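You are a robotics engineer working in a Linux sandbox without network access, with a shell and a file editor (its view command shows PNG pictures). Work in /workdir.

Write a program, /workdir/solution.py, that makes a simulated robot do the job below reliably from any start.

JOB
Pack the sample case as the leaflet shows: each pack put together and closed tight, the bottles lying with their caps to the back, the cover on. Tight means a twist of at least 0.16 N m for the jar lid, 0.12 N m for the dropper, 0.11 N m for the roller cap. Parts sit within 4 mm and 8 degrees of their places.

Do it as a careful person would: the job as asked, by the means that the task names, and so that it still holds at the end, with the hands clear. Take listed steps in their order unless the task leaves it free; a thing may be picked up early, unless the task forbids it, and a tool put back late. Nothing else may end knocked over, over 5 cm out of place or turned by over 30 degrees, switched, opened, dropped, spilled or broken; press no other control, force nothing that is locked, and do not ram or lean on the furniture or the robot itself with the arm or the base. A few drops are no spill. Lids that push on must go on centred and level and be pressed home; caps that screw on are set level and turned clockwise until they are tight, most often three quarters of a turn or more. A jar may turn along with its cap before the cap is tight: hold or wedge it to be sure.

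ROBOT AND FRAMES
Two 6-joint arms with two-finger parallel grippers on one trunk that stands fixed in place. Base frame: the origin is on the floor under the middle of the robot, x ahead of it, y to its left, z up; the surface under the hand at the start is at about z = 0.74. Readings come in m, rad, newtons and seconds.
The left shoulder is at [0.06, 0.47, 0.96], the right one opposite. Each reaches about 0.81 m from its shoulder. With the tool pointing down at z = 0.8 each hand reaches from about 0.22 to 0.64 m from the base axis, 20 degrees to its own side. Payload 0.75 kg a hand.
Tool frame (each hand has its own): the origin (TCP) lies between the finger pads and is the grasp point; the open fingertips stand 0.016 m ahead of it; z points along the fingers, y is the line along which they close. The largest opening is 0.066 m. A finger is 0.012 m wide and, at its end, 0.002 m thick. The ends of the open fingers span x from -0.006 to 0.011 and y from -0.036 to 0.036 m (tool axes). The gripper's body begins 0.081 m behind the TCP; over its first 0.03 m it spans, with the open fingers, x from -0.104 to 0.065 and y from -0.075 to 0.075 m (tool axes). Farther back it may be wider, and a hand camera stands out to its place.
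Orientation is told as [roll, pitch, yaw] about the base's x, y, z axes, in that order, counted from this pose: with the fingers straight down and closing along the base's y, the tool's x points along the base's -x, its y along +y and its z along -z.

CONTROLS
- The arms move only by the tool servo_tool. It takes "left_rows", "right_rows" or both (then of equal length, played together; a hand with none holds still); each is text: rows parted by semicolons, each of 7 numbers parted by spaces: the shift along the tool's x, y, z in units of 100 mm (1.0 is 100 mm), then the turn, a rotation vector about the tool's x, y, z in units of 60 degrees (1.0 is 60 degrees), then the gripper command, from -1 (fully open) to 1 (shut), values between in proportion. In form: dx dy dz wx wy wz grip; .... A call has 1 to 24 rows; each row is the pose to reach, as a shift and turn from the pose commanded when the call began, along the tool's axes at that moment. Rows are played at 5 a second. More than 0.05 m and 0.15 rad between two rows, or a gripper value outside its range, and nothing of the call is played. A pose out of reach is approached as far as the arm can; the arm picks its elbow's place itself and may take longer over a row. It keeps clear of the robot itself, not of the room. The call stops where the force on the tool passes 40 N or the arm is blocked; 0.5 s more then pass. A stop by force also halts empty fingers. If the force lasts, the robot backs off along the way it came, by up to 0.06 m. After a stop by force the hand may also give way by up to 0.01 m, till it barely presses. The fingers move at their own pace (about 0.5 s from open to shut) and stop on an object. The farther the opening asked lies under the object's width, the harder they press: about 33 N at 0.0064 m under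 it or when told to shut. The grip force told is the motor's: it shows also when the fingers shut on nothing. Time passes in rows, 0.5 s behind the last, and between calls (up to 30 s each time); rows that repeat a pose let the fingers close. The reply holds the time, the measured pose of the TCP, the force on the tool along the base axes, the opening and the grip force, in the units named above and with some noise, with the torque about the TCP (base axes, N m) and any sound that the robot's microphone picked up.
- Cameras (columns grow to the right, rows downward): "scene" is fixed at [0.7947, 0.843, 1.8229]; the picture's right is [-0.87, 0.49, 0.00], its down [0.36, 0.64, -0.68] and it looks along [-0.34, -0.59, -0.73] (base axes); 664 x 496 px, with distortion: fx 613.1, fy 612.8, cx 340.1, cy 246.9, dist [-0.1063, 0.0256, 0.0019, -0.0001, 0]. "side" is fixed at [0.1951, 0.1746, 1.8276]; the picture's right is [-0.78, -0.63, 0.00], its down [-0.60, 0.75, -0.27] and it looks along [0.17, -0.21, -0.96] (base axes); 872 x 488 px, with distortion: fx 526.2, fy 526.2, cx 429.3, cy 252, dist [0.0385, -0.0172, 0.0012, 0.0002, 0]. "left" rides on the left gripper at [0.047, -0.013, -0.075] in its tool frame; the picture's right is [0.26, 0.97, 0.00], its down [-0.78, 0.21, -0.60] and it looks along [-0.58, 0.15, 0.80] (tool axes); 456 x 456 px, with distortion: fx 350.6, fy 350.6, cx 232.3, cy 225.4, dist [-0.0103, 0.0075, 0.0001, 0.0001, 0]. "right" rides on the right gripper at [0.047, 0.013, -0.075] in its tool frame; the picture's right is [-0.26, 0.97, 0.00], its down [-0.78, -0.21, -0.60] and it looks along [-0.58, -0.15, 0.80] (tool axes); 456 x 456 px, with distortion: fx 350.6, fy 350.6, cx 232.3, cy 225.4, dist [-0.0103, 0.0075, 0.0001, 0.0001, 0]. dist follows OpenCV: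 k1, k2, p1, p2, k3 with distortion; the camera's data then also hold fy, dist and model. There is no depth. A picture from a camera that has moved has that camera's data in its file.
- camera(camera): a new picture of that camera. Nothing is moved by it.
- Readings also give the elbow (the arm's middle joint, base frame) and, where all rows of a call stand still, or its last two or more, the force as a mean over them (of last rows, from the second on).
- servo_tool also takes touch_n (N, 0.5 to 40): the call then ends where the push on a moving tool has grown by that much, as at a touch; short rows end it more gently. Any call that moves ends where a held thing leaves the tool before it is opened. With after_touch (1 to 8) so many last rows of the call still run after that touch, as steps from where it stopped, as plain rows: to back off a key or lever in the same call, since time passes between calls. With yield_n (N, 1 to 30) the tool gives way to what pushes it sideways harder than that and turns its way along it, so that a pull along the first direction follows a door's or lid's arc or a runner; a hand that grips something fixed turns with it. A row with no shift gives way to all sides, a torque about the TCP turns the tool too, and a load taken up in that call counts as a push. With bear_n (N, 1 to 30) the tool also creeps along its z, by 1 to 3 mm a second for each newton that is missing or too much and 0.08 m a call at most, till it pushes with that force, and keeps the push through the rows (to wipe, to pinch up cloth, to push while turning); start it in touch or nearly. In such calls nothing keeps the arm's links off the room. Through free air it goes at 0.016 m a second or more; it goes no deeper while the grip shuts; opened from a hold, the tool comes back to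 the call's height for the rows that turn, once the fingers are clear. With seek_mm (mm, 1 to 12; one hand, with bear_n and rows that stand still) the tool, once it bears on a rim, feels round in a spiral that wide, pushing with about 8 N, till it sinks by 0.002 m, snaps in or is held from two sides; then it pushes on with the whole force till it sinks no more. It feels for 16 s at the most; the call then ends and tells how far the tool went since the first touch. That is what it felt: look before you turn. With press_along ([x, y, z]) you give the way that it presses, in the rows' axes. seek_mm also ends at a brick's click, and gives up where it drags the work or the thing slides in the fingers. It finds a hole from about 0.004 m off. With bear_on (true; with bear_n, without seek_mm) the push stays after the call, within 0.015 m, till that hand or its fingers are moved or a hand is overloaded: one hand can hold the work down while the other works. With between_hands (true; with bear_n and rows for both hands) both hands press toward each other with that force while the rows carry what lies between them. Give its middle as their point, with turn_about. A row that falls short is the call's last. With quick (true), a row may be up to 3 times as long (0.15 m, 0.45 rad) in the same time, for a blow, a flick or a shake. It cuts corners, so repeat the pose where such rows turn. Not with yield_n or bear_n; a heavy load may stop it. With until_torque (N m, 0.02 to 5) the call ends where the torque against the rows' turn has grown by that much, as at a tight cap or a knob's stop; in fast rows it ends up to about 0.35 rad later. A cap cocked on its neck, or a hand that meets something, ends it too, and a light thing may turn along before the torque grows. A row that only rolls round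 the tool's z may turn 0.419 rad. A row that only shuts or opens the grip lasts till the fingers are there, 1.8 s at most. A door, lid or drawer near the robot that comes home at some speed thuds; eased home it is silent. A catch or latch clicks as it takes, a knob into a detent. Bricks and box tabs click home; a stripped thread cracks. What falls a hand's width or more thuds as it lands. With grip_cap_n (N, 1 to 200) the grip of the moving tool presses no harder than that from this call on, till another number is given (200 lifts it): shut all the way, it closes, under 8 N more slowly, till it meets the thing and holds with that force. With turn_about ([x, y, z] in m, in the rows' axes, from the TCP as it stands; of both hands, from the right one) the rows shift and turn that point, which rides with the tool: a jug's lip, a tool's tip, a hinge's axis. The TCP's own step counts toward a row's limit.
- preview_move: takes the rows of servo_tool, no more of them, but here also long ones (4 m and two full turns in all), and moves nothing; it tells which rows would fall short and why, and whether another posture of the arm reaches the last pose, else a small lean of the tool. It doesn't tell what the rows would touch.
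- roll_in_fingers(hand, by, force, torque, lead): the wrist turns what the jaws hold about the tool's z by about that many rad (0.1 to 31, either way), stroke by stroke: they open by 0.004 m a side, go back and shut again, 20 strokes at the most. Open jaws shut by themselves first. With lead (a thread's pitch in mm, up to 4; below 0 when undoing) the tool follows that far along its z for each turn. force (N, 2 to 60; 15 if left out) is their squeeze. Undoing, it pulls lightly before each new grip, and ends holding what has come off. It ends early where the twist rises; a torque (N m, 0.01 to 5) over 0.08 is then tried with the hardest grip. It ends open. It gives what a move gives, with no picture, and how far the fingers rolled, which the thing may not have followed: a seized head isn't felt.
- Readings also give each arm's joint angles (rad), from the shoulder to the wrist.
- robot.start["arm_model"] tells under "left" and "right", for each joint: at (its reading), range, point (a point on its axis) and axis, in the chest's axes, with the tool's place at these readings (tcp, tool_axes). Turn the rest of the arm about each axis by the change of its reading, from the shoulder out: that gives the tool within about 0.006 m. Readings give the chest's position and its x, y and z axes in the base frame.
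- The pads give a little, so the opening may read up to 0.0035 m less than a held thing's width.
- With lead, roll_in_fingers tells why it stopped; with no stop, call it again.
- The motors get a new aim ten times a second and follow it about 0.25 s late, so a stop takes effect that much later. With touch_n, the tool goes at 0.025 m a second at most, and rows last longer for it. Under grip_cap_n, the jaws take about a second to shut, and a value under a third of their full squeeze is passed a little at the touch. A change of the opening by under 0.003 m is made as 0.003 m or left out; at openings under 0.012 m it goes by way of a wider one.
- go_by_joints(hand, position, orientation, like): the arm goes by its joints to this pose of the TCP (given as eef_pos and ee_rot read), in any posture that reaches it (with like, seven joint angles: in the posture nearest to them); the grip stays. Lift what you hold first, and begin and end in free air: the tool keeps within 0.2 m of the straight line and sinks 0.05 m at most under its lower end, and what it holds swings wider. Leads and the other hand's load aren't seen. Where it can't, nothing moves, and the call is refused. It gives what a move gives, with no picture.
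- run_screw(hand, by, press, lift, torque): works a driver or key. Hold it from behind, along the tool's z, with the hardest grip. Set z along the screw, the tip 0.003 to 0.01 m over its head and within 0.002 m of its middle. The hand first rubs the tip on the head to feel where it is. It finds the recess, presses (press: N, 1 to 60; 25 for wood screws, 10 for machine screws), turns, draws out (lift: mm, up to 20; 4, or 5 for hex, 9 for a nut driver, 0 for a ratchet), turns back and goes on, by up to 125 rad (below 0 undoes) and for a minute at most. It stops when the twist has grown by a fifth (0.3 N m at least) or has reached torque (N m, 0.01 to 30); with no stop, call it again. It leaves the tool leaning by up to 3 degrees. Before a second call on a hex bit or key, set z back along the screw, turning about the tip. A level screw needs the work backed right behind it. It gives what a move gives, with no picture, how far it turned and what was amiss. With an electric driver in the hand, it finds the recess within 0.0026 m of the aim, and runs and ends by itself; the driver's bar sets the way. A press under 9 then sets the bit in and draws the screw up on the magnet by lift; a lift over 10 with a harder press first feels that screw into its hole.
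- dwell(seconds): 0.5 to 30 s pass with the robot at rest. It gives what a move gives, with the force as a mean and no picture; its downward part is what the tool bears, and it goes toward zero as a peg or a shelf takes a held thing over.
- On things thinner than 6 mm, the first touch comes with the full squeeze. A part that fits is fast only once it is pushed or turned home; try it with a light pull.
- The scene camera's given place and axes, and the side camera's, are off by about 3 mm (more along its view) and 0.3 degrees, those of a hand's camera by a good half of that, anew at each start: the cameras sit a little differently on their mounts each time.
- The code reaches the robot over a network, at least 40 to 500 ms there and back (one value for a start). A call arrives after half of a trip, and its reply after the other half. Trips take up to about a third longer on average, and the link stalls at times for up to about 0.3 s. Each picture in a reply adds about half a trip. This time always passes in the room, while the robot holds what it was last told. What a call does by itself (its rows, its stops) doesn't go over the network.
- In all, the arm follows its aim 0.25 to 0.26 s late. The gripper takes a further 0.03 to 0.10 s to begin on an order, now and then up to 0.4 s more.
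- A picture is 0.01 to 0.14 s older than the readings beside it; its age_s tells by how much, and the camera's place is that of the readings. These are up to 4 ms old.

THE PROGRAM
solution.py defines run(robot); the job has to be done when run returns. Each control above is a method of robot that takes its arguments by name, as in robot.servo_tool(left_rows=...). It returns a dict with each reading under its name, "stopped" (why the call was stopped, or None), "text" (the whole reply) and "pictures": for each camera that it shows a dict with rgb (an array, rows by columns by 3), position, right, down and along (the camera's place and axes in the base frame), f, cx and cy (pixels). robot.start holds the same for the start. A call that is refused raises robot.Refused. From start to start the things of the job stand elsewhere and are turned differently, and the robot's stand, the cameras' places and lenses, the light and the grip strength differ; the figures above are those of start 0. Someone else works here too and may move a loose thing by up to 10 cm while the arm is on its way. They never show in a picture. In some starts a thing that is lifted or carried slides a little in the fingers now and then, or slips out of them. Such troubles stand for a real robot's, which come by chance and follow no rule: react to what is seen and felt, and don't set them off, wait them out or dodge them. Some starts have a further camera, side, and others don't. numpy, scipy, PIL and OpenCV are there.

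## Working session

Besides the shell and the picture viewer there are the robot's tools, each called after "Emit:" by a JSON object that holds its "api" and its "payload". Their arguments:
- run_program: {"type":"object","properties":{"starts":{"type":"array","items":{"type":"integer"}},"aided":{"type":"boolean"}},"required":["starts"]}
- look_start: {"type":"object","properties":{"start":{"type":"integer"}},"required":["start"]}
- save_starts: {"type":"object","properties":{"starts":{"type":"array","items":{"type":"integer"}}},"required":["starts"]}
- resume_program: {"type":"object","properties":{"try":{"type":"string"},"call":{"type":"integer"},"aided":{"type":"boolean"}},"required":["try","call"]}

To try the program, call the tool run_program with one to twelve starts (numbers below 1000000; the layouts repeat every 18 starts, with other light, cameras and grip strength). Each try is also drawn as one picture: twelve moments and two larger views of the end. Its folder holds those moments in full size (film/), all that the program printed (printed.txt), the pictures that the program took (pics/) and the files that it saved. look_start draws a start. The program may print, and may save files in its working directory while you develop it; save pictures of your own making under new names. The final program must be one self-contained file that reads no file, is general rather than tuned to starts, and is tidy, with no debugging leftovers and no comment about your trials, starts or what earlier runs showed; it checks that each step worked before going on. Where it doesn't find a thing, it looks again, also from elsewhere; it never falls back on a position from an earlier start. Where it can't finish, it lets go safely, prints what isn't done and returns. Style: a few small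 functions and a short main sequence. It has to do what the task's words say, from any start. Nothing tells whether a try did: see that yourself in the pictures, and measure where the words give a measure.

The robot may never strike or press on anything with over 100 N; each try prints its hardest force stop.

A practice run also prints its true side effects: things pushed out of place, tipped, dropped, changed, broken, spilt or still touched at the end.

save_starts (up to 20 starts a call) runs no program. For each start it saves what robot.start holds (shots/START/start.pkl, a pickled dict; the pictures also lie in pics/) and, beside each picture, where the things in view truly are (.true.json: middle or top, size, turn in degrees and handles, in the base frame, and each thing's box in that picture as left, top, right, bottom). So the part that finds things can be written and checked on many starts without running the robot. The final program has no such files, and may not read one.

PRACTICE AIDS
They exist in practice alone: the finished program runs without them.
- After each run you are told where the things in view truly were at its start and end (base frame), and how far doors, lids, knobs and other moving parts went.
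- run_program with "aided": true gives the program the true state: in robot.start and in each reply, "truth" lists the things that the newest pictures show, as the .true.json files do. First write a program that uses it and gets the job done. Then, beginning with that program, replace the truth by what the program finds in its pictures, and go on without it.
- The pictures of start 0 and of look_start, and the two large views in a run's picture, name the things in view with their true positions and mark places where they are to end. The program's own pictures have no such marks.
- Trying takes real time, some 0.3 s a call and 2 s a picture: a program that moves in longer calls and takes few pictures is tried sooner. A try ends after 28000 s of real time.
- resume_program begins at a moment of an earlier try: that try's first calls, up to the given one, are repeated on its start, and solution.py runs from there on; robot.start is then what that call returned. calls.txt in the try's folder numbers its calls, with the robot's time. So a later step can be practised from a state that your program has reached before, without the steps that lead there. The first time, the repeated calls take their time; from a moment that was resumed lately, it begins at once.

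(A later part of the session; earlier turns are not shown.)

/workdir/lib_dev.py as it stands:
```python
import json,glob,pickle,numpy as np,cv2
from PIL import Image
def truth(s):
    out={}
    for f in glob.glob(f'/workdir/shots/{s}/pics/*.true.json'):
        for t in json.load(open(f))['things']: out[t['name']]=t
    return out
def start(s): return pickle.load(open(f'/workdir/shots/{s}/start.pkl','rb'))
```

View /workdir/view/scenes0.png

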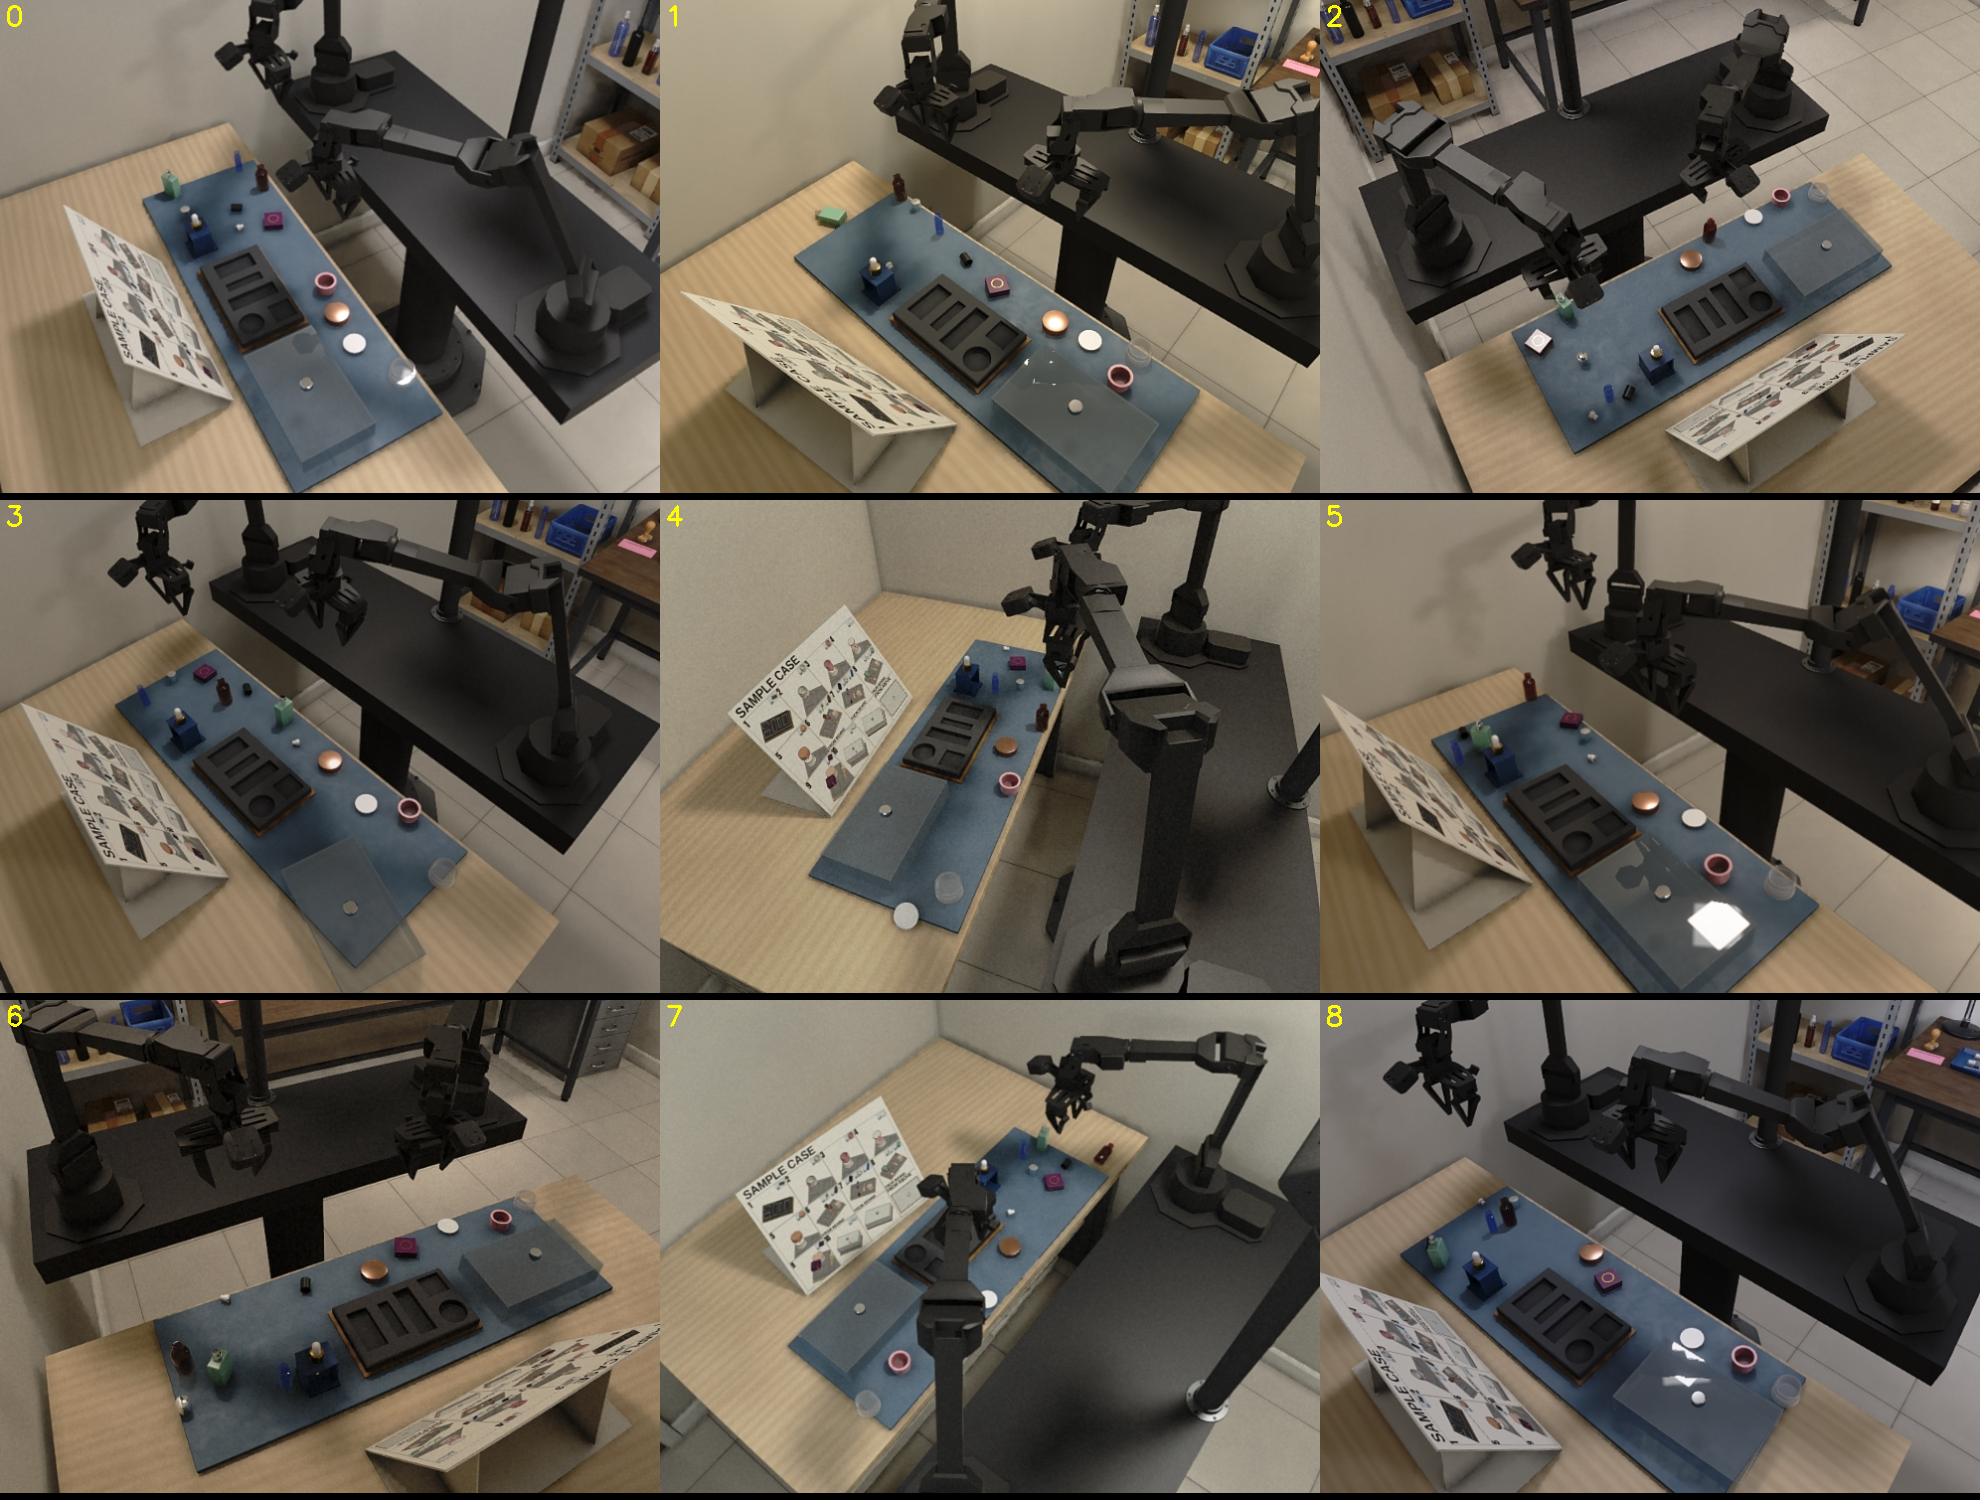

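View /workdir/view/scenes1.png

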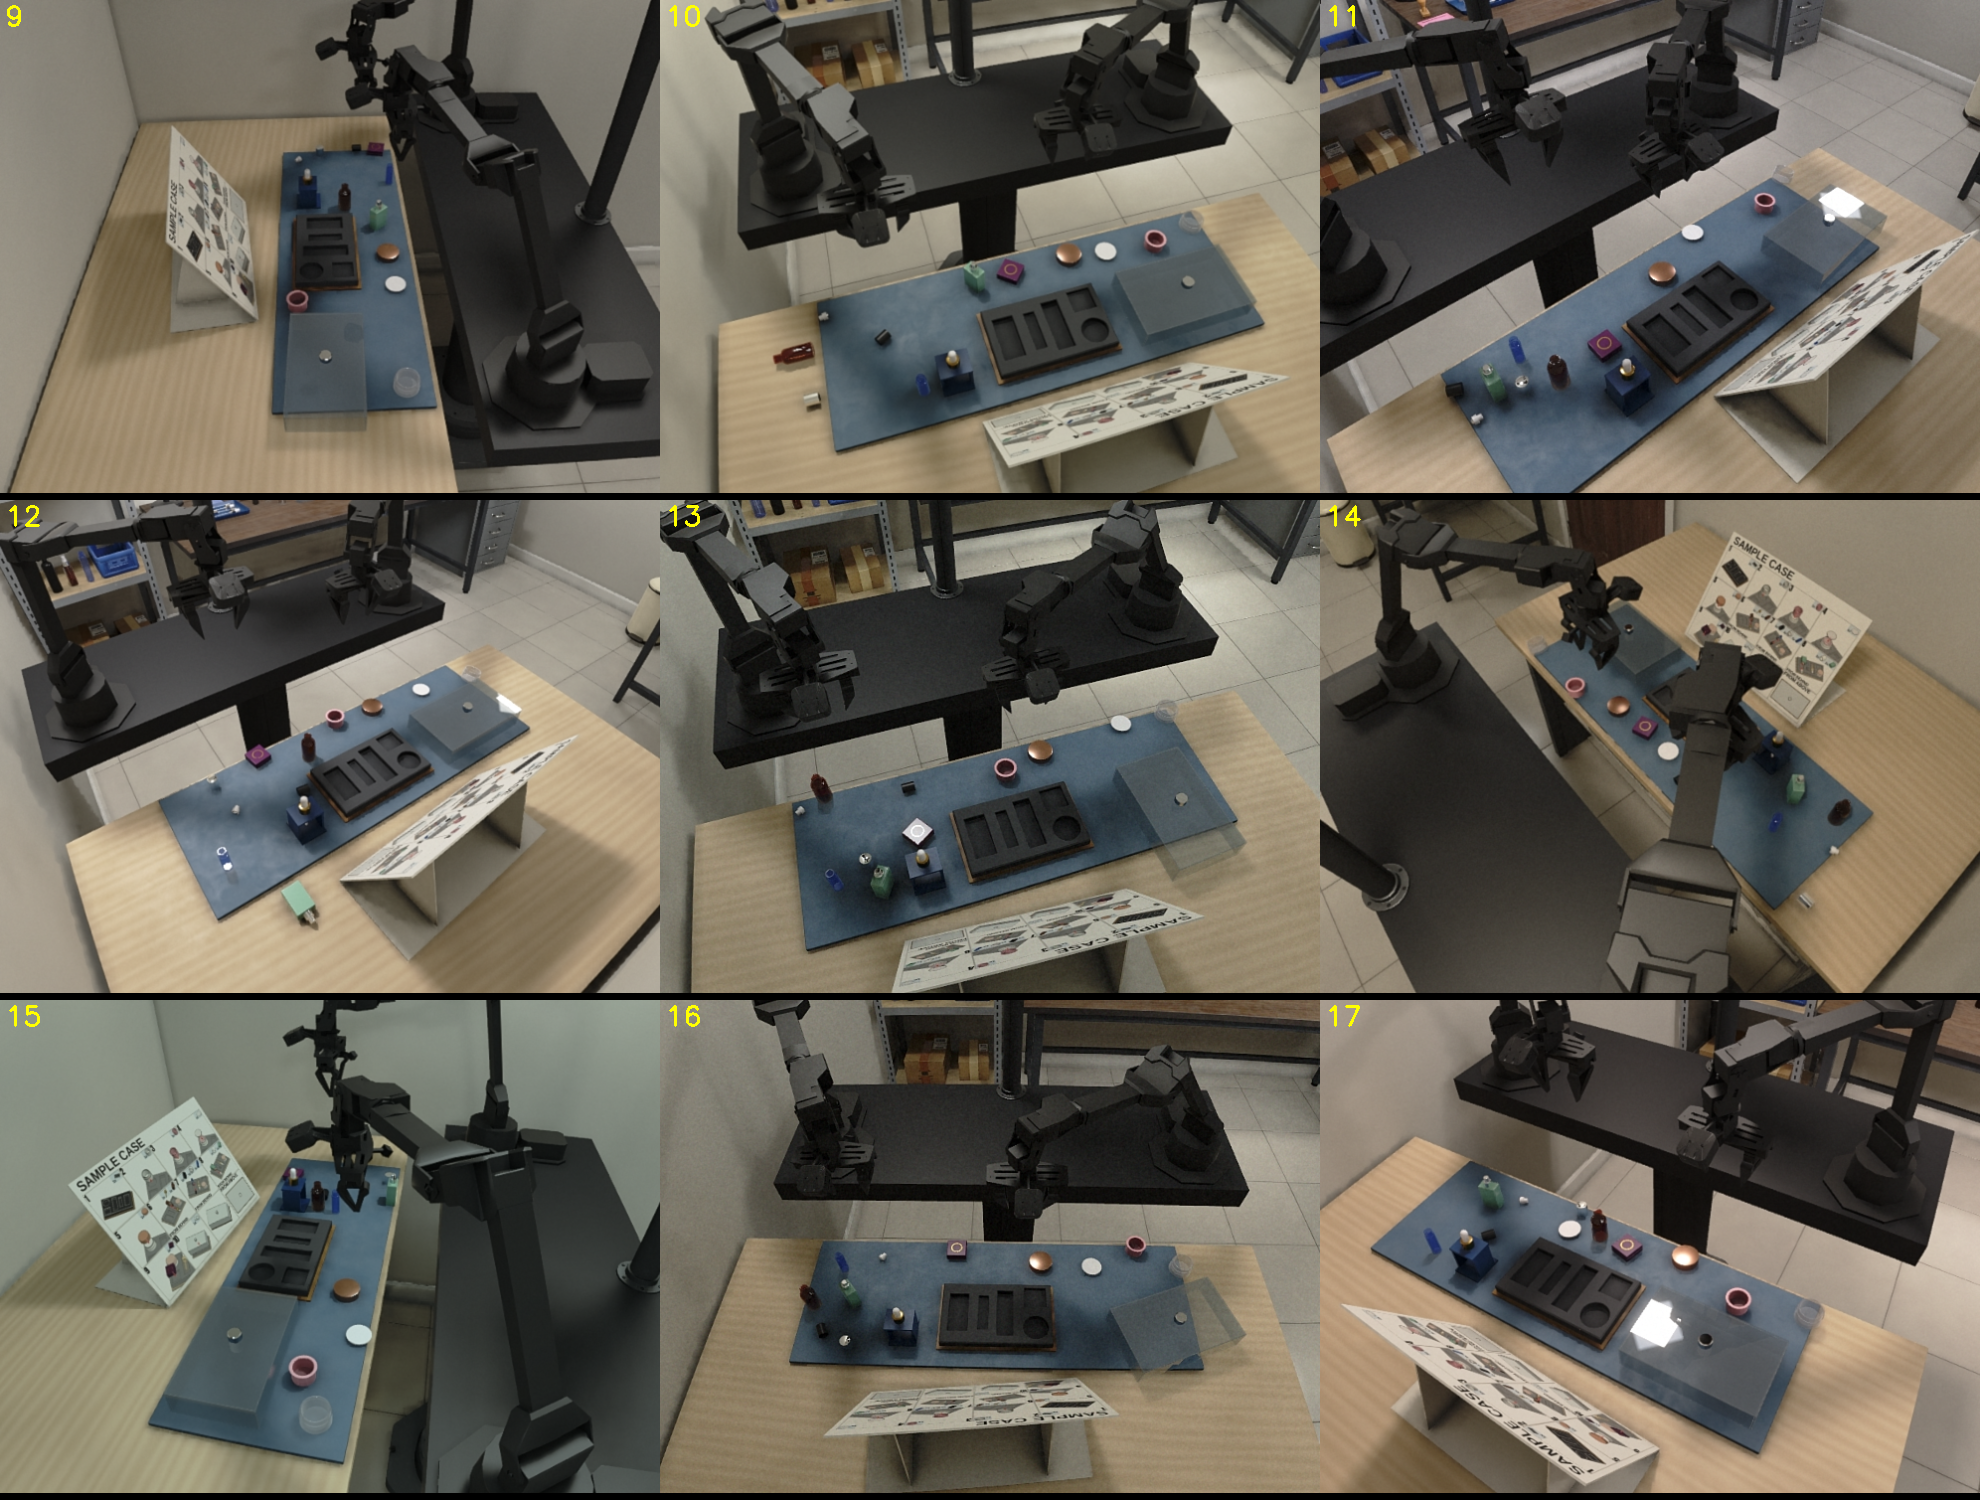

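```bash
cd /workdir; cat > solution.py <<'E'
import numpy as np, os, time, pickle
from scipy.spatial.transform import Rotation as Rot
R0=np.diag([-1.,1,-1])
def rot(rpy): return Rot.from_euler('xyz',rpy).as_matrix()@R0
def run(robot):
    print(os.getcwd(), os.listdir('.'), os.cpu_count())
    print([a for a in dir(robot) if not a.startswith('_')])
    s=robot.start
    print(s.keys())
    print(s.get('truth'))
    t=time.time()
    r=robot.go_by_joints(hand='left',position=[0.58,0.12,0.98],orientation=[0,-0.2,0])
    print(time.time()-t, r['text'], r.keys(), list(r['pictures']))
    t=time.time()
    r=robot.camera(camera='left')
    print(time.time()-t, r['text'], r.keys(), list(r['pictures']))
    t=time.time()
    r=robot.servo_tool(left_rows='0 0 -0.2 0 0 0 -1;0 0 -0.4 0 0 0 -1')
    print(time.time()-t, r['text'], r.keys(), list(r['pictures']))
    t=time.time()
    r=robot.preview_move(left_rows='0 0 -0.2 0 0 0 -1;-5 0 -0.4 0 0 0 -1')
    print(time.time()-t, r['text'], r.keys())
    t=time.time()
    r=robot.dwell(seconds=1)
    print(time.time()-t, r['text'], r.keys())
    for p in ([0.64,0.14,1.0],[0.60,0.14,0.93],[0.60,0.0,0.93],[0.62,0.0,1.0]):
        try:
            r=robot.go_by_joints(hand='left',position=p,orientation=[0,-0.3,0])
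            print(r['text'])
            robot.camera(camera='left')
        except robot.Refused as e: print('refused',e)
    r=robot.go_by_joints(hand='left',position=[0.4,0.3,1.0],orientation=[0,0,0])
    for p in ([0.64,-0.10,1.0],[0.60,-0.10,0.93],[0.60,0.0,0.93],[0.62,0.0,1.0]):
        try:
            r=robot.go_by_joints(hand='right',position=p,orientation=[0,-0.3,0])
            print(r['text'])
            robot.camera(camera='right')
        except robot.Refused as e: print('refused',e)
E
```

```text
(no output)
```

Emit:
{"api": "run_program", "payload": {"starts": [0], "aided": true}}

```text
start 0: the program crashed; ended at 0 s after 1 calls; force stops 0; side effects: none; picture: runs/002_start0/film.png
truly, at the start (base frame, m): cream jar middle [0.368, 0.353, 0.766], turned -46.0 degrees; inner cup middle [0.39, 0.081, 0.764], turned 134.0 degrees; jar liner middle [0.412, 0.242, 0.754], turned -90.0 degrees; dropper bottle middle [0.37, -0.296, 0.788], turned -54.0 degrees; roller bottle middle [0.395, -0.395, 0.781], turned 110.0 degrees; perfume bottle middle [0.583, -0.396, 0.791], turned -65.0 degrees; powder compact middle [0.402, -0.164, 0.759], turned 66.0 degrees; case cover middle [0.557, 0.31, 0.787], turned -90.0 degrees; jar lid middle [0.407, 0.16, 0.758], turned -90.0 degrees; dropper middle [0.587, -0.18, 0.809], turned -90.0 degrees; roller insert middle [0.484, -0.187, 0.757], turned -180.0 degrees; roller cap middle [0.463, -0.253, 0.76], turned 151.0 degrees; perfume cap middle [0.582, -0.296, 0.763], turned 172.0 degrees; kitting board middle [0.502, 0.02, 0.745], turned -90.0 degrees; sample case middle [0.547, 0.02, 0.763], turned -90.0 degrees; dropper hanger middle [0.587, -0.18, 0.782], turned -90.0 degrees
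truly, at the end (base frame, m): cream jar middle [0.368, 0.353, 0.766], turned -46.0 degrees; inner cup middle [0.39, 0.081, 0.764], turned 134.0 degrees; jar liner middle [0.412, 0.242, 0.754], turned -90.0 degrees; dropper bottle middle [0.37, -0.296, 0.788], turned -54.0 degrees; roller bottle middle [0.395, -0.395, 0.781], turned 110.0 degrees; perfume bottle middle [0.583, -0.396, 0.791], turned -65.0 degrees; powder compact middle [0.402, -0.164, 0.759], turned 66.0 degrees; case cover middle [0.557, 0.31, 0.787], turned -90.0 degrees; jar lid middle [0.407, 0.16, 0.758], turned -90.0 degrees; dropper middle [0.587, -0.18, 0.809], turned -90.0 degrees; roller insert middle [0.484, -0.187, 0.757], turned -180.0 degrees; roller cap middle [0.463, -0.253, 0.76], turned 151.0 degrees; perfume cap middle [0.582, -0.296, 0.763], turned 172.0 degrees; kitting board middle [0.502, 0.02, 0.745], turned -90.0 degrees; sample case middle [0.547, 0.02, 0.763], turned -90.0 degrees; dropper hanger middle [0.587, -0.18, 0.782], turned -90.0 degrees
_top_z': [0.75, 0.758]}, {'name': 'dropper bottle', 'centre': [0.37, -0.296, 0.788], 'size': [0.032, 0.032, 0.076], 'yaw': -54.0, 'tilt': 0, 'foot_top_z': [0.75, 0.826]}, {'name': 'roller bottle', 'centre': [0.395, -0.395, 0.781], 'size': [0.02, 0.02, 0.063], 'yaw': 110.0, 'tilt': 0, 'foot_top_z': [0.75, 0.813]}, {'name': 'perfume bottle', 'centre': [0.583, -0.396, 0.791], 'size': [0.04, 0.024, 0.082], 'yaw': -65.0, 'tilt': 0, 'foot_top_z': [0.75, 0.832]}, {'name': 'powder compact', 'centre': [0.402, -0.164, 0.759], 'size': [0.046, 0.046, 0.018], 'yaw': 66.0, 'tilt': 0, 'foot_top_z': [0.75, 0.768]}, {'name': 'case cover', 'centre': [0.557, 0.31, 0.787], 'size': [0.248, 0.152, 0.074], 'yaw': -90.0, 'tilt': 0, 'foot_top_z': [0.75, 0.824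]}, {'name': 'jar lid', 'centre': [0.407, 0.16, 0.758], 'size': [0.053, 0.053, 0.017], 'yaw': -90.0, 'tilt': 0, 'foot_top_z': [0.75, 0.767]}, {'name': 'dropper', 'centre': [0.587, -0.18, 0.809], 'size': [0.023, 0.023, 0.094], 'yaw': -90.0, 'tilt': 0, 'foot_top_z': [0.762, 0.856]}, {'name': 'roller insert', 'centre': [0.484, -0.187, 0.757], 'size': [0.015, 0.015, 0.02], 'yaw': -180.0, 'tilt': 90, 'foot_top_z': [0.75, 0.765]}, {'name': 'roller cap', 'centre': [0.463, -0.253, 0.76], 'size': [0.02, 0.02, 0.027], 'yaw': 151.0, 'tilt': 90, 'foot_top_z': [0.75, 0.77]}, {'name': 'perfume cap', 'centre': [0.582, -0.296, 0.763], 'size': [0.023, 0.023, 0.027], 'yaw': 172.0, 'tilt': 0, 'foot_top_z': [0.75, 0.777]}, {'name': 'kitting board', 'centre': [0.502, 0.02, 0.745], 'size': [0.88, 0.32, 0.01], 'yaw': -90.0, 'tilt': 0, 'foot_top_z': [0.74, 0.75]}, {'name': 'sample case', 'centre': [0.547, 0.02, 0.763], 'size': [0.254, 0.158, 0.026], 'yaw': -90.0, 'tilt': 0, 'foot_top_z': [0.75, 0.776]}, {'name': 'dropper hanger', 'centre': [0.587, -0.18, 0.782], 'size': [0.06, 0.064, 0.064], 'yaw': -90.0, 'tilt': 0, 'foot_top_z': [0.75, 0.814]}]
Traceback (most recent call last):
  File "solution.py", line 12, in run
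    r=robot.go_by_joints(hand='left',position=[0.58,0.12,0.98],orientation=[0,-0.2,0])
Refused: it found no way there; nothing moved
```

```bash
cd /workdir; ls -R runs | head -30; head -c 1500 runs/002_start0/printed.txt; cat runs/002_start0/calls.txt
```

```text
runs:
002_start0

runs/002_start0:
film
film.png
pics
printed.txt
solution.py

runs/002_start0/film:
00_0s.png
01_0s.png
02_0s.png
03_0s.png
04_0s.png
05_0s.png
06_0s.png
07_0s.png
08_0s.png
09_0s.png
10_0s.png
11_0s.png

runs/002_start0/pics:
000_left.json
000_left.png
000_right.json
000_right.png
000_scene.json
/workdir/runs/002_start0 ['.link', 'solution.py', 'printed.txt', 'pics'] 2
['Refused', 'start']
dict_keys(['stopped', 'text', 'time_s', 'left_eef_pos', 'left_ee_rot', 'left_force', 'left_wrist_torque', 'left_opening', 'left_grip_force', 'left_joint angles', 'left_elbow', 'right_eef_pos', 'right_ee_rot', 'right_force', 'right_wrist_torque', 'right_opening', 'right_grip_force', 'right_joint angles', 'right_elbow', 'chest position', 'chest axes', 'truth', 'pictures', 'arm_model'])
[{'name': 'cream jar', 'centre': [0.368, 0.353, 0.766], 'size': [0.051, 0.051, 0.032], 'yaw': -46.0, 'tilt': 0, 'foot_top_z': [0.75, 0.782]}, {'name': 'inner cup', 'centre': [0.39, 0.081, 0.764], 'size': [0.046, 0.046, 0.028], 'yaw': 134.0, 'tilt': 0, 'foot_top_z': [0.75, 0.778]}, {'name': 'jar liner', 'centre': [0.412, 0.242, 0.754], 'size': [0.046, 0.046, 0.008], 'yaw': -90.0, 'tilt': 0, 'foot_top_z': [0.75, 0.758]}, {'name': 'dropper bottle', 'centre': [0.37, -0.296, 0.788], 'size': [0.032, 0.032, 0.076], 'yaw': -54.0, 'tilt': 0, 'foot_top_z': [0.75, 0.826]}, {'name': 'roller bottle', 'centre': [0.395, -0.395, 0.781], 'size': [0.02, 0.02, 0.063], 'yaw': 110.0, 'tilt': 0, 'foot_top_z': [0.75, 0.813]}, {'name': 'perfume bottle',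 'centre': [0.583, -0.396, 0.791], 'size': [0.04, 0.024, 0.082], 'yaw': -65.0, 'tilt': 0, 'foot_top_z': [0.75, 0.832]}, {'name': 'powder compact', 'centre': [0.402, -0.164, 0.759], 'size': [0.046, 0.046, 0.018], 'yaw': 66.0, 'tilt': 0, 'foot_top_z': [0.75, 0.768]}, {'name': 'cacat: runs/002_start0/calls.txt: No such file or directory
```

```bash
cd /workdir; cat > kin.py <<'E'
import numpy as np
from scipy.spatial.transform import Rotation as Rot
R0=np.diag([-1.,1,-1])
def rot(rpy): return Rot.from_euler('xyz',rpy).as_matrix()@R0
def rpy(R): return Rot.from_matrix(R@R0).as_euler('xyz')
def rv(v): return Rot.from_rotvec(v).as_matrix()
def logR(R): return Rot.from_matrix(R).as_rotvec()
def Rz(a): return rv([0,0,a])
def Ry(a): return rv([0,a,0])
def Rx(a): return rv([a,0,0])
SIDE={'left':1,'right':-1}
UP=np.array([0.05955,0,0.3]); FORE=0.3; TOOL=0.2
FLIP=np.array([[0,0,1.],[0,1,0],[-1,0,0]])  # tool axes in the hand link's axes
LO=np.array([-3.05433,-1.81514,0.03491,-3.05433,-1.8326,-3.05433]); HI=np.array([3.05433,1.22173,3.10669,3.05433,2.19911,3.05433])
def shoulder(h): return np.array([0.06,0.47*SIDE[h],0.96])
def fk(h,q):
    s=-SIDE[h]
    R1=Rz(s*q[0]); R2=R1@Ry(q[1]); e=shoulder(h)+R2@UP
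    R3=R2@Ry(q[2]-np.pi/2); w=e+R3[:,0]*FORE
    R6=R3@Rx(s*q[3])@Ry(q[4])@Rx(s*q[5])
    return w+R6[:,0]*TOOL, R6@FLIP, e, w
def ik(h,p,R):
    s=-SIDE[h]
    w=np.asarray(p)-R[:,2]*TOOL-shoulder(h)
    hd=np.arctan2(w[1],w[0]); r=np.hypot(w[0],w[1]); d=np.linalg.norm(w); a=np.linalg.norm(UP)
    if d>a+FORE: return []
    el=np.arctan2(w[2],r)
    A=np.arccos((a*a+d*d-FORE**2)/(2*a*d)); B=np.arccos((FORE**2+d*d-a*a)/(2*FORE*d))
    q1=np.arctan2(UP[2],UP[0])-(el+A); q2=np.pi/2-q1-(el-B)
    M=(Rz(hd)@Ry(q1+q2-np.pi/2)).T@R@FLIP.T
    a1,b,c=Rot.from_matrix(M).as_euler('XYX')
    wr=lambda x:(x+np.pi)%(2*np.pi)-np.pi
    return [np.array([s*hd,q1,q2,s*wr(a1+k*np.pi),b*(1-2*k),s*wr(c+k*np.pi)]) for k in (0,1)]
def q6(r,h): q=r[h+'_joint angles']; return np.array([q[i] for i in (0,1,3,4,5,6)])
E
python3 -c "
from lib_dev import *; from kin import *
for s in range(0,18,3):
  d=start(s)
  for h in SIDE:
    q=q6(d,h); p,R,e,w=fk(h,q)
    print(h,(p-d[h+'_eef_pos']).round(4), logR(R@rot(d[h+'_ee_rot']).T).round(4), (e-d[h+'_elbow']).round(4), (ik(h,p,R)[0]-q).round(5))
"
cat > solution.py <<'E'
import sys; sys.path.insert(0,'/workdir')
from kin import *
import time
def run(robot):
    def go(h,p,o):
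        t=time.time()
        print(h,p,o,[q.round(2) for q in ik(h,p,rot(o))])
        try: r=robot.go_by_joints(hand=h,position=p,orientation=o)
        except robot.Refused as e: print('refused',e); return
        print(time.time()-t, r['text'], list(r['pictures']))
        t=time.time()
        r=robot.camera(camera=h)
        print(time.time()-t, r['text'][:200], r.keys(), list(r['pictures']))
    go('left',[0.55,0.15,0.98],[0,-0.5,0])
    t=time.time()
    r=robot.servo_tool(left_rows='0 0 -0.2 0 0 0 -1;0 0 -0.4 0 0 0 -1')
    print(time.time()-t, r['text'], r.keys(), list(r['pictures']))
    t=time.time()
    r=robot.preview_move(left_rows='0 0 -0.2 0 0 0 -1;-5 0 -0.4 0 0 0 -1')
    print(time.time()-t, r['text'], r.keys())
    t=time.time()
    r=robot.dwell(seconds=1)
    print(time.time()-t, r['text'], r.keys())
    for p in ([0.66,0.16,0.93],[0.60,0.16,0.85],[0.58,0.06,0.85],[0.63,0.07,0.93]):
        go('left',p,[0,-0.6,-0.4])
    go('left',[0.4,0.3,1.0],[0,0,0])
    for p in ([0.66,-0.12,0.93],[0.60,-0.12,0.85],[0.58,-0.03,0.85],[0.63,-0.04,0.93]):
        go('right',p,[0,-0.6,0.4])
E
```

```text
left [-0.0004 -0.0004 -0.0003] [ 0.0007  0.0019 -0.0009] [-0.0001 -0.0006  0.0004] [ 0.  0. -0. -0.  0. -0.]
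right [ 0.0001  0.0001 -0.0001] [ 0.0005  0.0011 -0.    ] [-0.0007 -0.      0.0007] [ 0.  0.  0.  0. -0.  0.]
left [-0.0002 -0.      0.0001] [-0.002  -0.0005 -0.001 ] [-0.0002 -0.0004  0.0005] [ 0.  0. -0. -0. -0.  0.]
right [-0.      0.0003 -0.0001] [0.0012 0.0014 0.0017] [-0.0007 -0.0004 -0.0002] [-0.  0.  0. -0. -0. -0.]
left [-0.0001 -0.0004 -0.0004] [-0.001   0.0014  0.0001] [-0.0005 -0.0002 -0.0005] [-0.  0. -0. -0.  0. -0.]
right [-0.0005  0.0001 -0.0001] [0.001  0.0025 0.001 ] [-0.0003  0.0001  0.0004] [ 0. -0. -0.  0.  0.  0.]
left [-0.0004 -0.0005 -0.0001] [-0.0001  0.0011 -0.002 ] [ 0.0003 -0.0004 -0.0002] [ 0. -0.  0. -0. -0.  0.]
right [-0.0001 -0.0001 -0.0003] [-0.0003  0.0005 -0.    ] [-0.0002 -0.0004 -0.0004] [ 0. -0.  0.  0.  0.  0.]
left [ 0.0001 -0.0001  0.0001] [-0.0013 -0.0013 -0.002 ] [-0.0003 -0.0002 -0.0001] [ 0.  0.  0. -0. -0.  0.]
right [ 0.     -0.0003 -0.0004] [-0.001   0.0018 -0.0002] [0.0007 0.0005 0.0003] [ 0. -0. -0.  0.  0. -0.]
left [ 0.0002 -0.0007 -0.0003] [-0.0009  0.0005 -0.002 ] [ 0.0003 -0.0001 -0.    ] [-0.  0. -0. -0. -0.  0.]
right [-0.0001 -0.0004 -0.0001] [-0.0007  0.0001 -0.    ] [-0.0004  0.0005  0.0002] [ 0. -0. -0.  0.  0. -0.]
```

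Emit:
{"api": "run_program", "payload": {"starts": [0]}}

```text
start 0: the program ran to its end; ended at 21 s after 22 calls; force stops 0; side effects: none; picture: runs/003_start0/film.png
truly, at the start (base frame, m): cream jar middle [0.368, 0.353, 0.766], turned -46.0 degrees; inner cup middle [0.39, 0.081, 0.764], turned 134.0 degrees; jar liner middle [0.412, 0.242, 0.754], turned -90.0 degrees; dropper bottle middle [0.37, -0.296, 0.788], turned -54.0 degrees; roller bottle middle [0.395, -0.395, 0.781], turned 110.0 degrees; perfume bottle middle [0.583, -0.396, 0.791], turned -65.0 degrees; powder compact middle [0.402, -0.164, 0.759], turned 66.0 degrees; case cover middle [0.557, 0.31, 0.787], turned -90.0 degrees; jar lid middle [0.407, 0.16, 0.758], turned -90.0 degrees; dropper middle [0.587, -0.18, 0.809], turned -90.0 degrees; roller insert middle [0.484, -0.187, 0.757], turned -180.0 degrees; roller cap middle [0.463, -0.253, 0.76], turned 151.0 degrees; perfume cap middle [0.582, -0.296, 0.763], turned 172.0 degrees; kitting board middle [0.502, 0.02, 0.745], turned -90.0 degrees; sample case middle [0.547, 0.02, 0.763], turned -90.0 degrees; dropper hanger middle [0.587, -0.18, 0.782], turned -90.0 degrees
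truly, at the end (base frame, m): cream jar middle [0.368, 0.353, 0.766], turned -46.0 degrees; inner cup middle [0.39, 0.081, 0.764], turned 134.0 degrees; jar liner middle [0.412, 0.242, 0.754], turned -90.0 degrees; dropper bottle middle [0.37, -0.296, 0.788], turned -54.0 degrees; roller bottle middle [0.395, -0.395, 0.781], turned 110.0 degrees; perfume bottle middle [0.583, -0.396, 0.791], turned -65.0 degrees; powder compact middle [0.402, -0.164, 0.759], turned 66.0 degrees; case cover middle [0.557, 0.31, 0.787], turned -90.0 degrees; jar lid middle [0.407, 0.16, 0.758], turned -90.0 degrees; dropper middle [0.584, -0.18, 0.809], turned -87.0 degrees; roller insert middle [0.484, -0.187, 0.757], turned -180.0 degrees; roller cap middle [0.463, -0.253, 0.76], turned 151.0 degrees; perfume cap middle [0.582, -0.296, 0.763], turned 172.0 degrees; sample case middle [0.547, 0.02, 0.763], turned -90.0 degrees; kitting board middle [0.502, 0.02, 0.745], turned -90.0 degrees; dropper hanger middle [0.587, -0.18, 0.782], turned -90.0 degrees
eef_pos: [0.6556, -0.1208, 0.9171]
right_ee_rot: [-0.002, -0.571, 0.4]
right_force: [-16.4, -9.0, -0.9]
right_wrist_torque: [-0.13, 0.19, -0.03]
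right_opening: 0.0661
right_grip_force: 0.1
right_joint angles: [0.555, 0.995, 0.0, 0.534, -0.098, 1.051, 0.178]
right_elbow: [0.3019, -0.32, 1.0731]
chest position: [-0.0001, 0.0, 0.9601]
chest axes: [[1.0, 0.0, 0.0], [0.0, 1.0, 0.0], [0.0, 0.0, 1.0]] []
0.584378719329834 taken dict_keys(['stopped', 'text', 'taken', 'pictures']) ['right']
right [0.6, -0.12, 0.85] [0, -0.6, 0.4] [array([ 0.61,  0.79,  1.17, -0.21,  0.6 ,  0.35]), array([ 0.61,  0.79,  1.17,  2.93, -0.6 , -2.79])]
1.0903351306915283 time_s: 19.0
left_eef_pos: [0.4012, 0.2991, 0.9869]
left_ee_rot: [0.017, 0.023, -0.005]
left_force: [7.8, -5.0, -0.7]
left_wrist_torque: [-0.04, -0.19, -0.01]
left_opening: 0.0661
left_grip_force: 0.0
left_joint angles: [0.468, 0.119, 0.0, 1.669, -0.005, 1.384, 0.463]
left_elbow: [0.144, 0.4271, 1.2511]
right_eef_pos: [0.5999, -0.1229, 0.8344]
right_ee_rot: [-0.016, -0.578, 0.419]
right_force: [11.3, 8.6, 3.8]
right_wrist_torque: [-0.46, 0.32, 0.04]
right_opening: 0.0661
right_grip_force: 0.1
right_joint angles: [0.607, 0.819, 0.0, 1.162, -0.208, 0.604, 0.33]
right_elbow: [0.2731, -0.3219, 1.1211]
chest position: [-0.0002, 0.0, 0.9601]
chest axes: [[1.0, 0.0, 0.0001], [0.0, 1.0, 0.0], [-0.0001, 0.0, 1.0]] []
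0.49543166160583496 taken dict_keys(['stopped', 'text', 'taken', 'pictures']) ['right']
right [0.58, -0.03, 0.85] [0, -0.6, 0.4] [array([ 0.76,  0.97,  0.82, -0.28,  0.8 ,  0.5 ]), array([ 0.76,  0.97,  0.82,  2.86, -0.8 , -2.64])]
1.0157170295715332 time_s: 20.7
left_eef_pos: [0.401, 0.2993, 0.987]
left_ee_rot: [0.017, 0.023, -0.005]
left_force: [7.0, -3.1, -0.3]
left_wrist_torque: [0.0, -0.17, -0.01]
left_opening: 0.0661
left_grip_force: 0.0
left_joint angles: [0.468, 0.117, 0.0, 1.67, -0.005, 1.384, 0.463]
left_elbow: [0.1439, 0.428, 1.2511]
right_eef_pos: [0.5778, -0.0339, 0.839]
right_ee_rot: [-0.007, -0.576, 0.405]
right_force: [-12.3, -12.4, 0.3]
right_wrist_torque: [0.15, -0.07, 0.06]
right_opening: 0.0661
right_grip_force: 0.1
right_joint angles: [0.757, 0.983, 0.0, 0.827, -0.272, 0.806, 0.49]
right_elbow: [0.265, -0.276, 1.0771]
chest position: [-0.0001, 0.0, 0.9601]
chest axes: [[1.0, 0.0, 0.0], [0.0, 1.0, 0.0], [0.0, 0.0, 1.0]] []
0.4330921173095703 taken dict_keys(['stopped', 'text', 'taken', 'pictures']) ['right']
right [0.63, -0.04, 0.93] [0, -0.6, 0.4] []
refused it found no way there; nothing moved
```

```bash
cd /workdir; ls runs/003_start0/pics runs/003_start0; cat runs/003_start0/calls.txt; head -150 runs/003_start0/printed.txt | cut -c1-250
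```

```text
runs/003_start0:
calls.txt
film
film.png
pics
printed.txt
solution.py

runs/003_start0/pics:
000_left.json
000_left.png
000_right.json
000_right.png
000_scene.json
000_scene.png
000_side.json
000_side.png
002_left.json
002_left.png
008_left.json
008_left.png
010_left.json
010_left.png
012_left.json
012_left.png
015_left.json
015_left.png
017_left.json
017_left.png
020_right.json
020_right.png
022_right.json
022_right.png
024_right.json
024_right.png
1 1.4 s go_by_joints
2 1.6 s camera
3 2.8 s servo_tool
4 3.0 s preview_move
5 4.8 s dwell
6 6.3 s go_by_joints
7 6.5 s camera
8 8.2 s go_by_joints
9 8.4 s camera
10 9.8 s go_by_joints
11 10.1 s camera
12 11.9 s go_by_joints
13 12.1 s camera
14 14.6 s go_by_joints
15 14.8 s camera
16 17.0 s go_by_joints
17 17.2 s camera
18 19.0 s go_by_joints
19 19.3 s camera
20 20.7 s go_by_joints
21 21.0 s camera
left [0.55, 0.15, 0.98] [0, -0.5, 0] [array([ 0.68,  0.56,  1.11, -0.35,  1.1 ,  0.78]), array([ 0.68,  0.56,  1.11,  2.8 , -1.1 , -2.36])]
0.7616524696350098 time_s: 1.4
left_eef_pos: [0.5483, 0.1493, 0.9711]
left_ee_rot: [0.003, -0.48, 0.005]
left_force: [4.0, -2.5, 3.5]
left_wrist_torque: [0.08, 0.15, 0.09]
left_opening: 0.0661
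left_grip_force: 0.1
left_joint angles: [0.682, 0.571, 0.0, 1.108, -0.335, 1.108, 0.784]
left_elbow: [0.2248, 0.336, 1.18]
right_eef_pos: [0.34, -0.2441, 1.0672]
right_ee_rot: [-0.007, 0.007, 0.0]
right_force: [1.0, -0.1, 1.5]
right_wrist_torque: [-0.07, 0.12, -0.01]
right_opening: 0.0661
right_grip_force: 0.1
right_joint angles: [0.679, 0.009, 0.0, 1.536, 0.0, 1.607, 0.679]
right_elbow: [0.1078, -0.4311, 1.2589]
chest position: [-0.0001, 0.0, 0.9601]
chest axes: [[1.0, 0.0, 0.0], [0.0, 1.0, 0.0], [0.0, 0.0, 1.0]] []
0.48921823501586914 taken dict_keys(['stopped', 'text', 'taken', 'pictures']) ['left']
0.595604419708252 time_s: 2.8
left_eef_pos: [0.5324, 0.15, 0.9852]
left_ee_rot: [0.035, -0.459, -0.014]
left_force: [5.4, -4.1, -2.5]
left_wrist_torque: [-0.14, -0.16, -0.05]
left_opening: 0.0661
left_grip_force: 0.0
left_joint angles: [0.703, 0.536, 0.0, 1.114, -0.34, 1.171, 0.778]
left_elbow: [0.216, 0.338, 1.1879]
right_eef_pos: [0.34, -0.2441, 1.0672]
right_ee_rot: [-0.007, 0.007, 0.0]
right_force: [0.1, -0.1, 0.8]
right_wrist_torque: [-0.07, 0.09, 0.0]
right_opening: 0.0661
right_grip_force: 0.1
right_joint angles: [0.679, 0.009, 0.0, 1.536, 0.0, 1.607, 0.679]
right_elbow: [0.1078, -0.4311, 1.2589]
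left joints allow a turn about the tool's z of: [3.84, -2.269]
chest position: [-0.0001, 0.0, 0.9601]
chest axes: [[1.0, 0.0, 0.0], [0.0, 1.0, 0.0], [0.0, 0.0, 1.0]] dict_keys(['stopped', 'text', 'time_s', 'left_eef_pos', 'left_ee_rot', 'left_force', 'left_wrist_torque', 'left_opening', 'left_grip_force', 'left_joint angles', 'left_elbow', 'right_eef
0.17757153511047363 left hand would fall short: row 2 (row 2: the arm is stretched; short by 0.426 m and 0.0 rad; no clear posture reaches the last pose from here) dict_keys(['stopped', 'text', 'left hand would fall short', 'pictures'])
0.8005971908569336 time_s: 4.8
left_eef_pos: [0.5319, 0.15, 0.9864]
left_ee_rot: [0.035, -0.461, -0.014]
left_force: [7.5, -5.6, -1.5]
left_mean force: [6.67, -5.33, -1.82]
left_wrist_torque: [-0.08, -0.13, -0.07]
left_opening: 0.0661
left_grip_force: 0.0
left_joint angles: [0.703, 0.534, 0.0, 1.114, -0.34, 1.173, 0.778]
left_elbow: [0.2149, 0.338, 1.1881]
right_eef_pos: [0.34, -0.244, 1.0672]
right_ee_rot: [-0.007, 0.007, 0.0]
right_force: [0.3, 0.6, 0.8]
right_mean force: [0.83, 0.12, 0.84]
right_wrist_torque: [-0.03, 0.08, -0.01]
right_opening: 0.0661
right_grip_force: 0.1
right_joint angles: [0.679, 0.009, 0.0, 1.536, 0.0, 1.607, 0.679]
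right_elbow: [0.1078, -0.4311, 1.2589]
chest position: [-0.0001, 0.0, 0.9601]
chest axes: [[1.0, 0.0, 0.0], [0.0, 1.0, 0.0], [0.0, 0.0, 1.0]] dict_keys(['stopped', 'text', 'time_s', 'left_eef_pos', 'left_ee_rot', 'left_force', 'left_mean force', 'left_wrist_torque', 'left_opening', 'left_grip_force', 'left_joint angles', 'left
left [0.66, 0.16, 0.93] [0, -0.6, -0.4] [array([ 0.49,  0.84,  0.8 , -0.07,  0.91,  0.12]), array([ 0.49,  0.84,  0.8 ,  3.08, -0.91, -3.02])]
0.7168395519256592 time_s: 6.3
left_eef_pos: [0.6556, 0.1621, 0.9182]
left_ee_rot: [0.005, -0.569, -0.401]
left_force: [-14.9, 8.1, -0.9]
left_wrist_torque: [0.14, 0.19, 0.02]
left_opening: 0.0661
left_grip_force: 0.0
left_joint angles: [0.494, 0.848, 0.0, 0.813, -0.068, 0.915, 0.117]
left_elbow: [0.2929, 0.345, 1.114]
right_eef_pos: [0.3401, -0.244, 1.0671]
right_ee_rot: [-0.007, 0.007, 0.0]
right_force: [0.0, 0.1, -0.1]
right_wrist_torque: [-0.04, 0.13, -0.01]
right_opening: 0.0661
right_grip_force: 0.1
right_joint angles: [0.679, 0.009, 0.0, 1.536, 0.0, 1.607, 0.679]
right_elbow: [0.1078, -0.4311, 1.2589]
chest position: [-0.0001, 0.0, 0.9601]
chest axes: [[1.0, 0.0, 0.0], [0.0, 1.0, 0.0], [0.0, 0.0, 1.0]] []
0.6851322650909424 taken dict_keys(['stopped', 'text', 'taken', 'pictures']) ['left']
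left [0.6, 0.16, 0.85] [0, -0.6, -0.4] [array([ 0.55,  0.71,  1.31, -0.17,  0.52,  0.27]), array([ 0.55,  0.71,  1.31,  2.97, -0.52, -2.87])]
1.0332560539245605 time_s: 8.2
left_eef_pos: [0.5968, 0.1645, 0.8222]
left_ee_rot: [0.005, -0.555, -0.403]
left_force: [12.4, -7.5, -2.3]
left_wrist_torque: [0.04, 0.1, 0.0]
left_opening: 0.0661
left_grip_force: 0.1
left_joint angles: [0.543, 0.763, 0.0, 1.309, -0.157, 0.527, 0.257]
left_elbow: [0.2739, 0.341, 1.136]
right_eef_pos: [0.34, -0.244, 1.0671]
right_ee_rot: [-0.007, 0.007, 0.0]
right_force: [0.4, 0.6, 0.5]
right_wrist_torque: [-0.04, 0.05, 0.02]
right_opening: 0.0661
right_grip_force: 0.0
right_joint angles: [0.679, 0.009, 0.0, 1.538, 0.0, 1.606, 0.679]
right_elbow: [0.1078, -0.4311, 1.2589]
chest position: [-0.0001, 0.0, 0.9601]
chest axes: [[1.0, 0.0, 0.0], [0.0, 1.0, 0.0], [0.0, 0.0, 1.0]] []
0.6435129642486572 taken dict_keys(['stopped', 'text', 'taken', 'pictures']) ['left']
left [0.58, 0.06, 0.85] [0, -0.6, -0.4] [array([ 0.72,  0.87,  1.01, -0.28,  0.7 ,  0.48]), array([ 0.72,  0.87,  1.01,  2.86, -0.7 , -2.66])]
0.9560067653656006 time_s: 9.8
left_eef_pos: [0.5765, 0.0638, 0.8391]
left_ee_rot: [0.009, -0.58, -0.408]
left_force: [-10.7, 9.9, 0.7]
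left_wrist_torque: [-0.17, -0.1, -0.02]
left_opening: 0.0661
left_grip_force: 0.1
left_joint angles: [0.719, 0.881, 0.0, 1.025, -0.276, 0.702, 0.476]
left_elbow: [0.2628, 0.292, 1.1049]
right_eef_pos: [0.34, -0.244, 1.0671]
right_ee_rot: [-0.007, 0.007, 0.0]
right_force: [1.2, 0.5, 0.2]
right_wrist_torque: [0.01, 0.04, 0.02]
right_opening: 0.0661
right_grip_force: 0.0
right_joint angles: [0.679, 0.009, 0.0, 1.538, 0.0, 1.606, 0.679]
right_elbow: [0.1078, -0.4311, 1.2589]
chest position: [-0.0001, 0.0, 0.9601]
chest axes: [[1.0, 0.0, 0.0], [0.0, 1.0, 0.0], [0.0, 0.0, 1.0]] []
0.4530971050262451 taken dict_keys(['stopped', 'text', 'taken', 'pictures']) ['left']
left [0.63, 0.07, 0.93] [0, -0.6, -0.4] [array([ 0.65,  1.03,  0.43, -0.16,  1.1 ,  0.28]), array([ 0.65,  1.03,  0.43,  2.98, -1.1 , -2.86])]
0.9171218872070312 time_s: 11.9
left_eef_pos: [0.6279, 0.0703, 0.9187]
left_ee_rot: [0.007, -0.581, -0.403]
left_force: [-14.3, 10.8, -1.4]
left_wrist_torque: [-0.07, -0.19, -0.01]
left_opening: 0.0661
left_grip_force: 0.1
left_joint angles: [0.654, 1.045, 0.0, 0.436, -0.162, 1.101, 0.284]
left_elbow: [0.2892, 0.294, 1.0592]
right_eef_pos: [0.3401, -0.244, 1.0671]
right_ee_rot: [-0.007, 0.007, 0.0]
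right_force: [0.6, 0.0, 0.4]
right_wrist_torque: [0.0, 0.08, 0.02]
right_opening: 0.0661
right_grip_force: 0.1
right_joint angles: [0.679, 0.009, 0.0, 1.538, 0.0, 1.606, 0.679]
right_elbow: [0.1078, -0.4311, 1.2589]
chest position: [-0.0001, 0.0, 0.9601]
chest axes: [[1.0, 0.0, 0.0], [0.0, 1.0, 0.0], [0.0, 0.0, 1.0]] []
0.5877714157104492 taken dict_keys(['stopped', 'text', 'taken', 'pictures']) ['left']
left [0.4, 0.3, 1.0] [0, 0, 0] [array([ 0.46,  0.09,  1.67, -0.  ,  1.39,  0.46]), array([ 0.46,  0.09,  1.67,  3.14, -1.39, -2.68])]
1.3062107563018799 time_s: 14.6
left_eef_pos: [0.4026, 0.2981, 0.9868]
```

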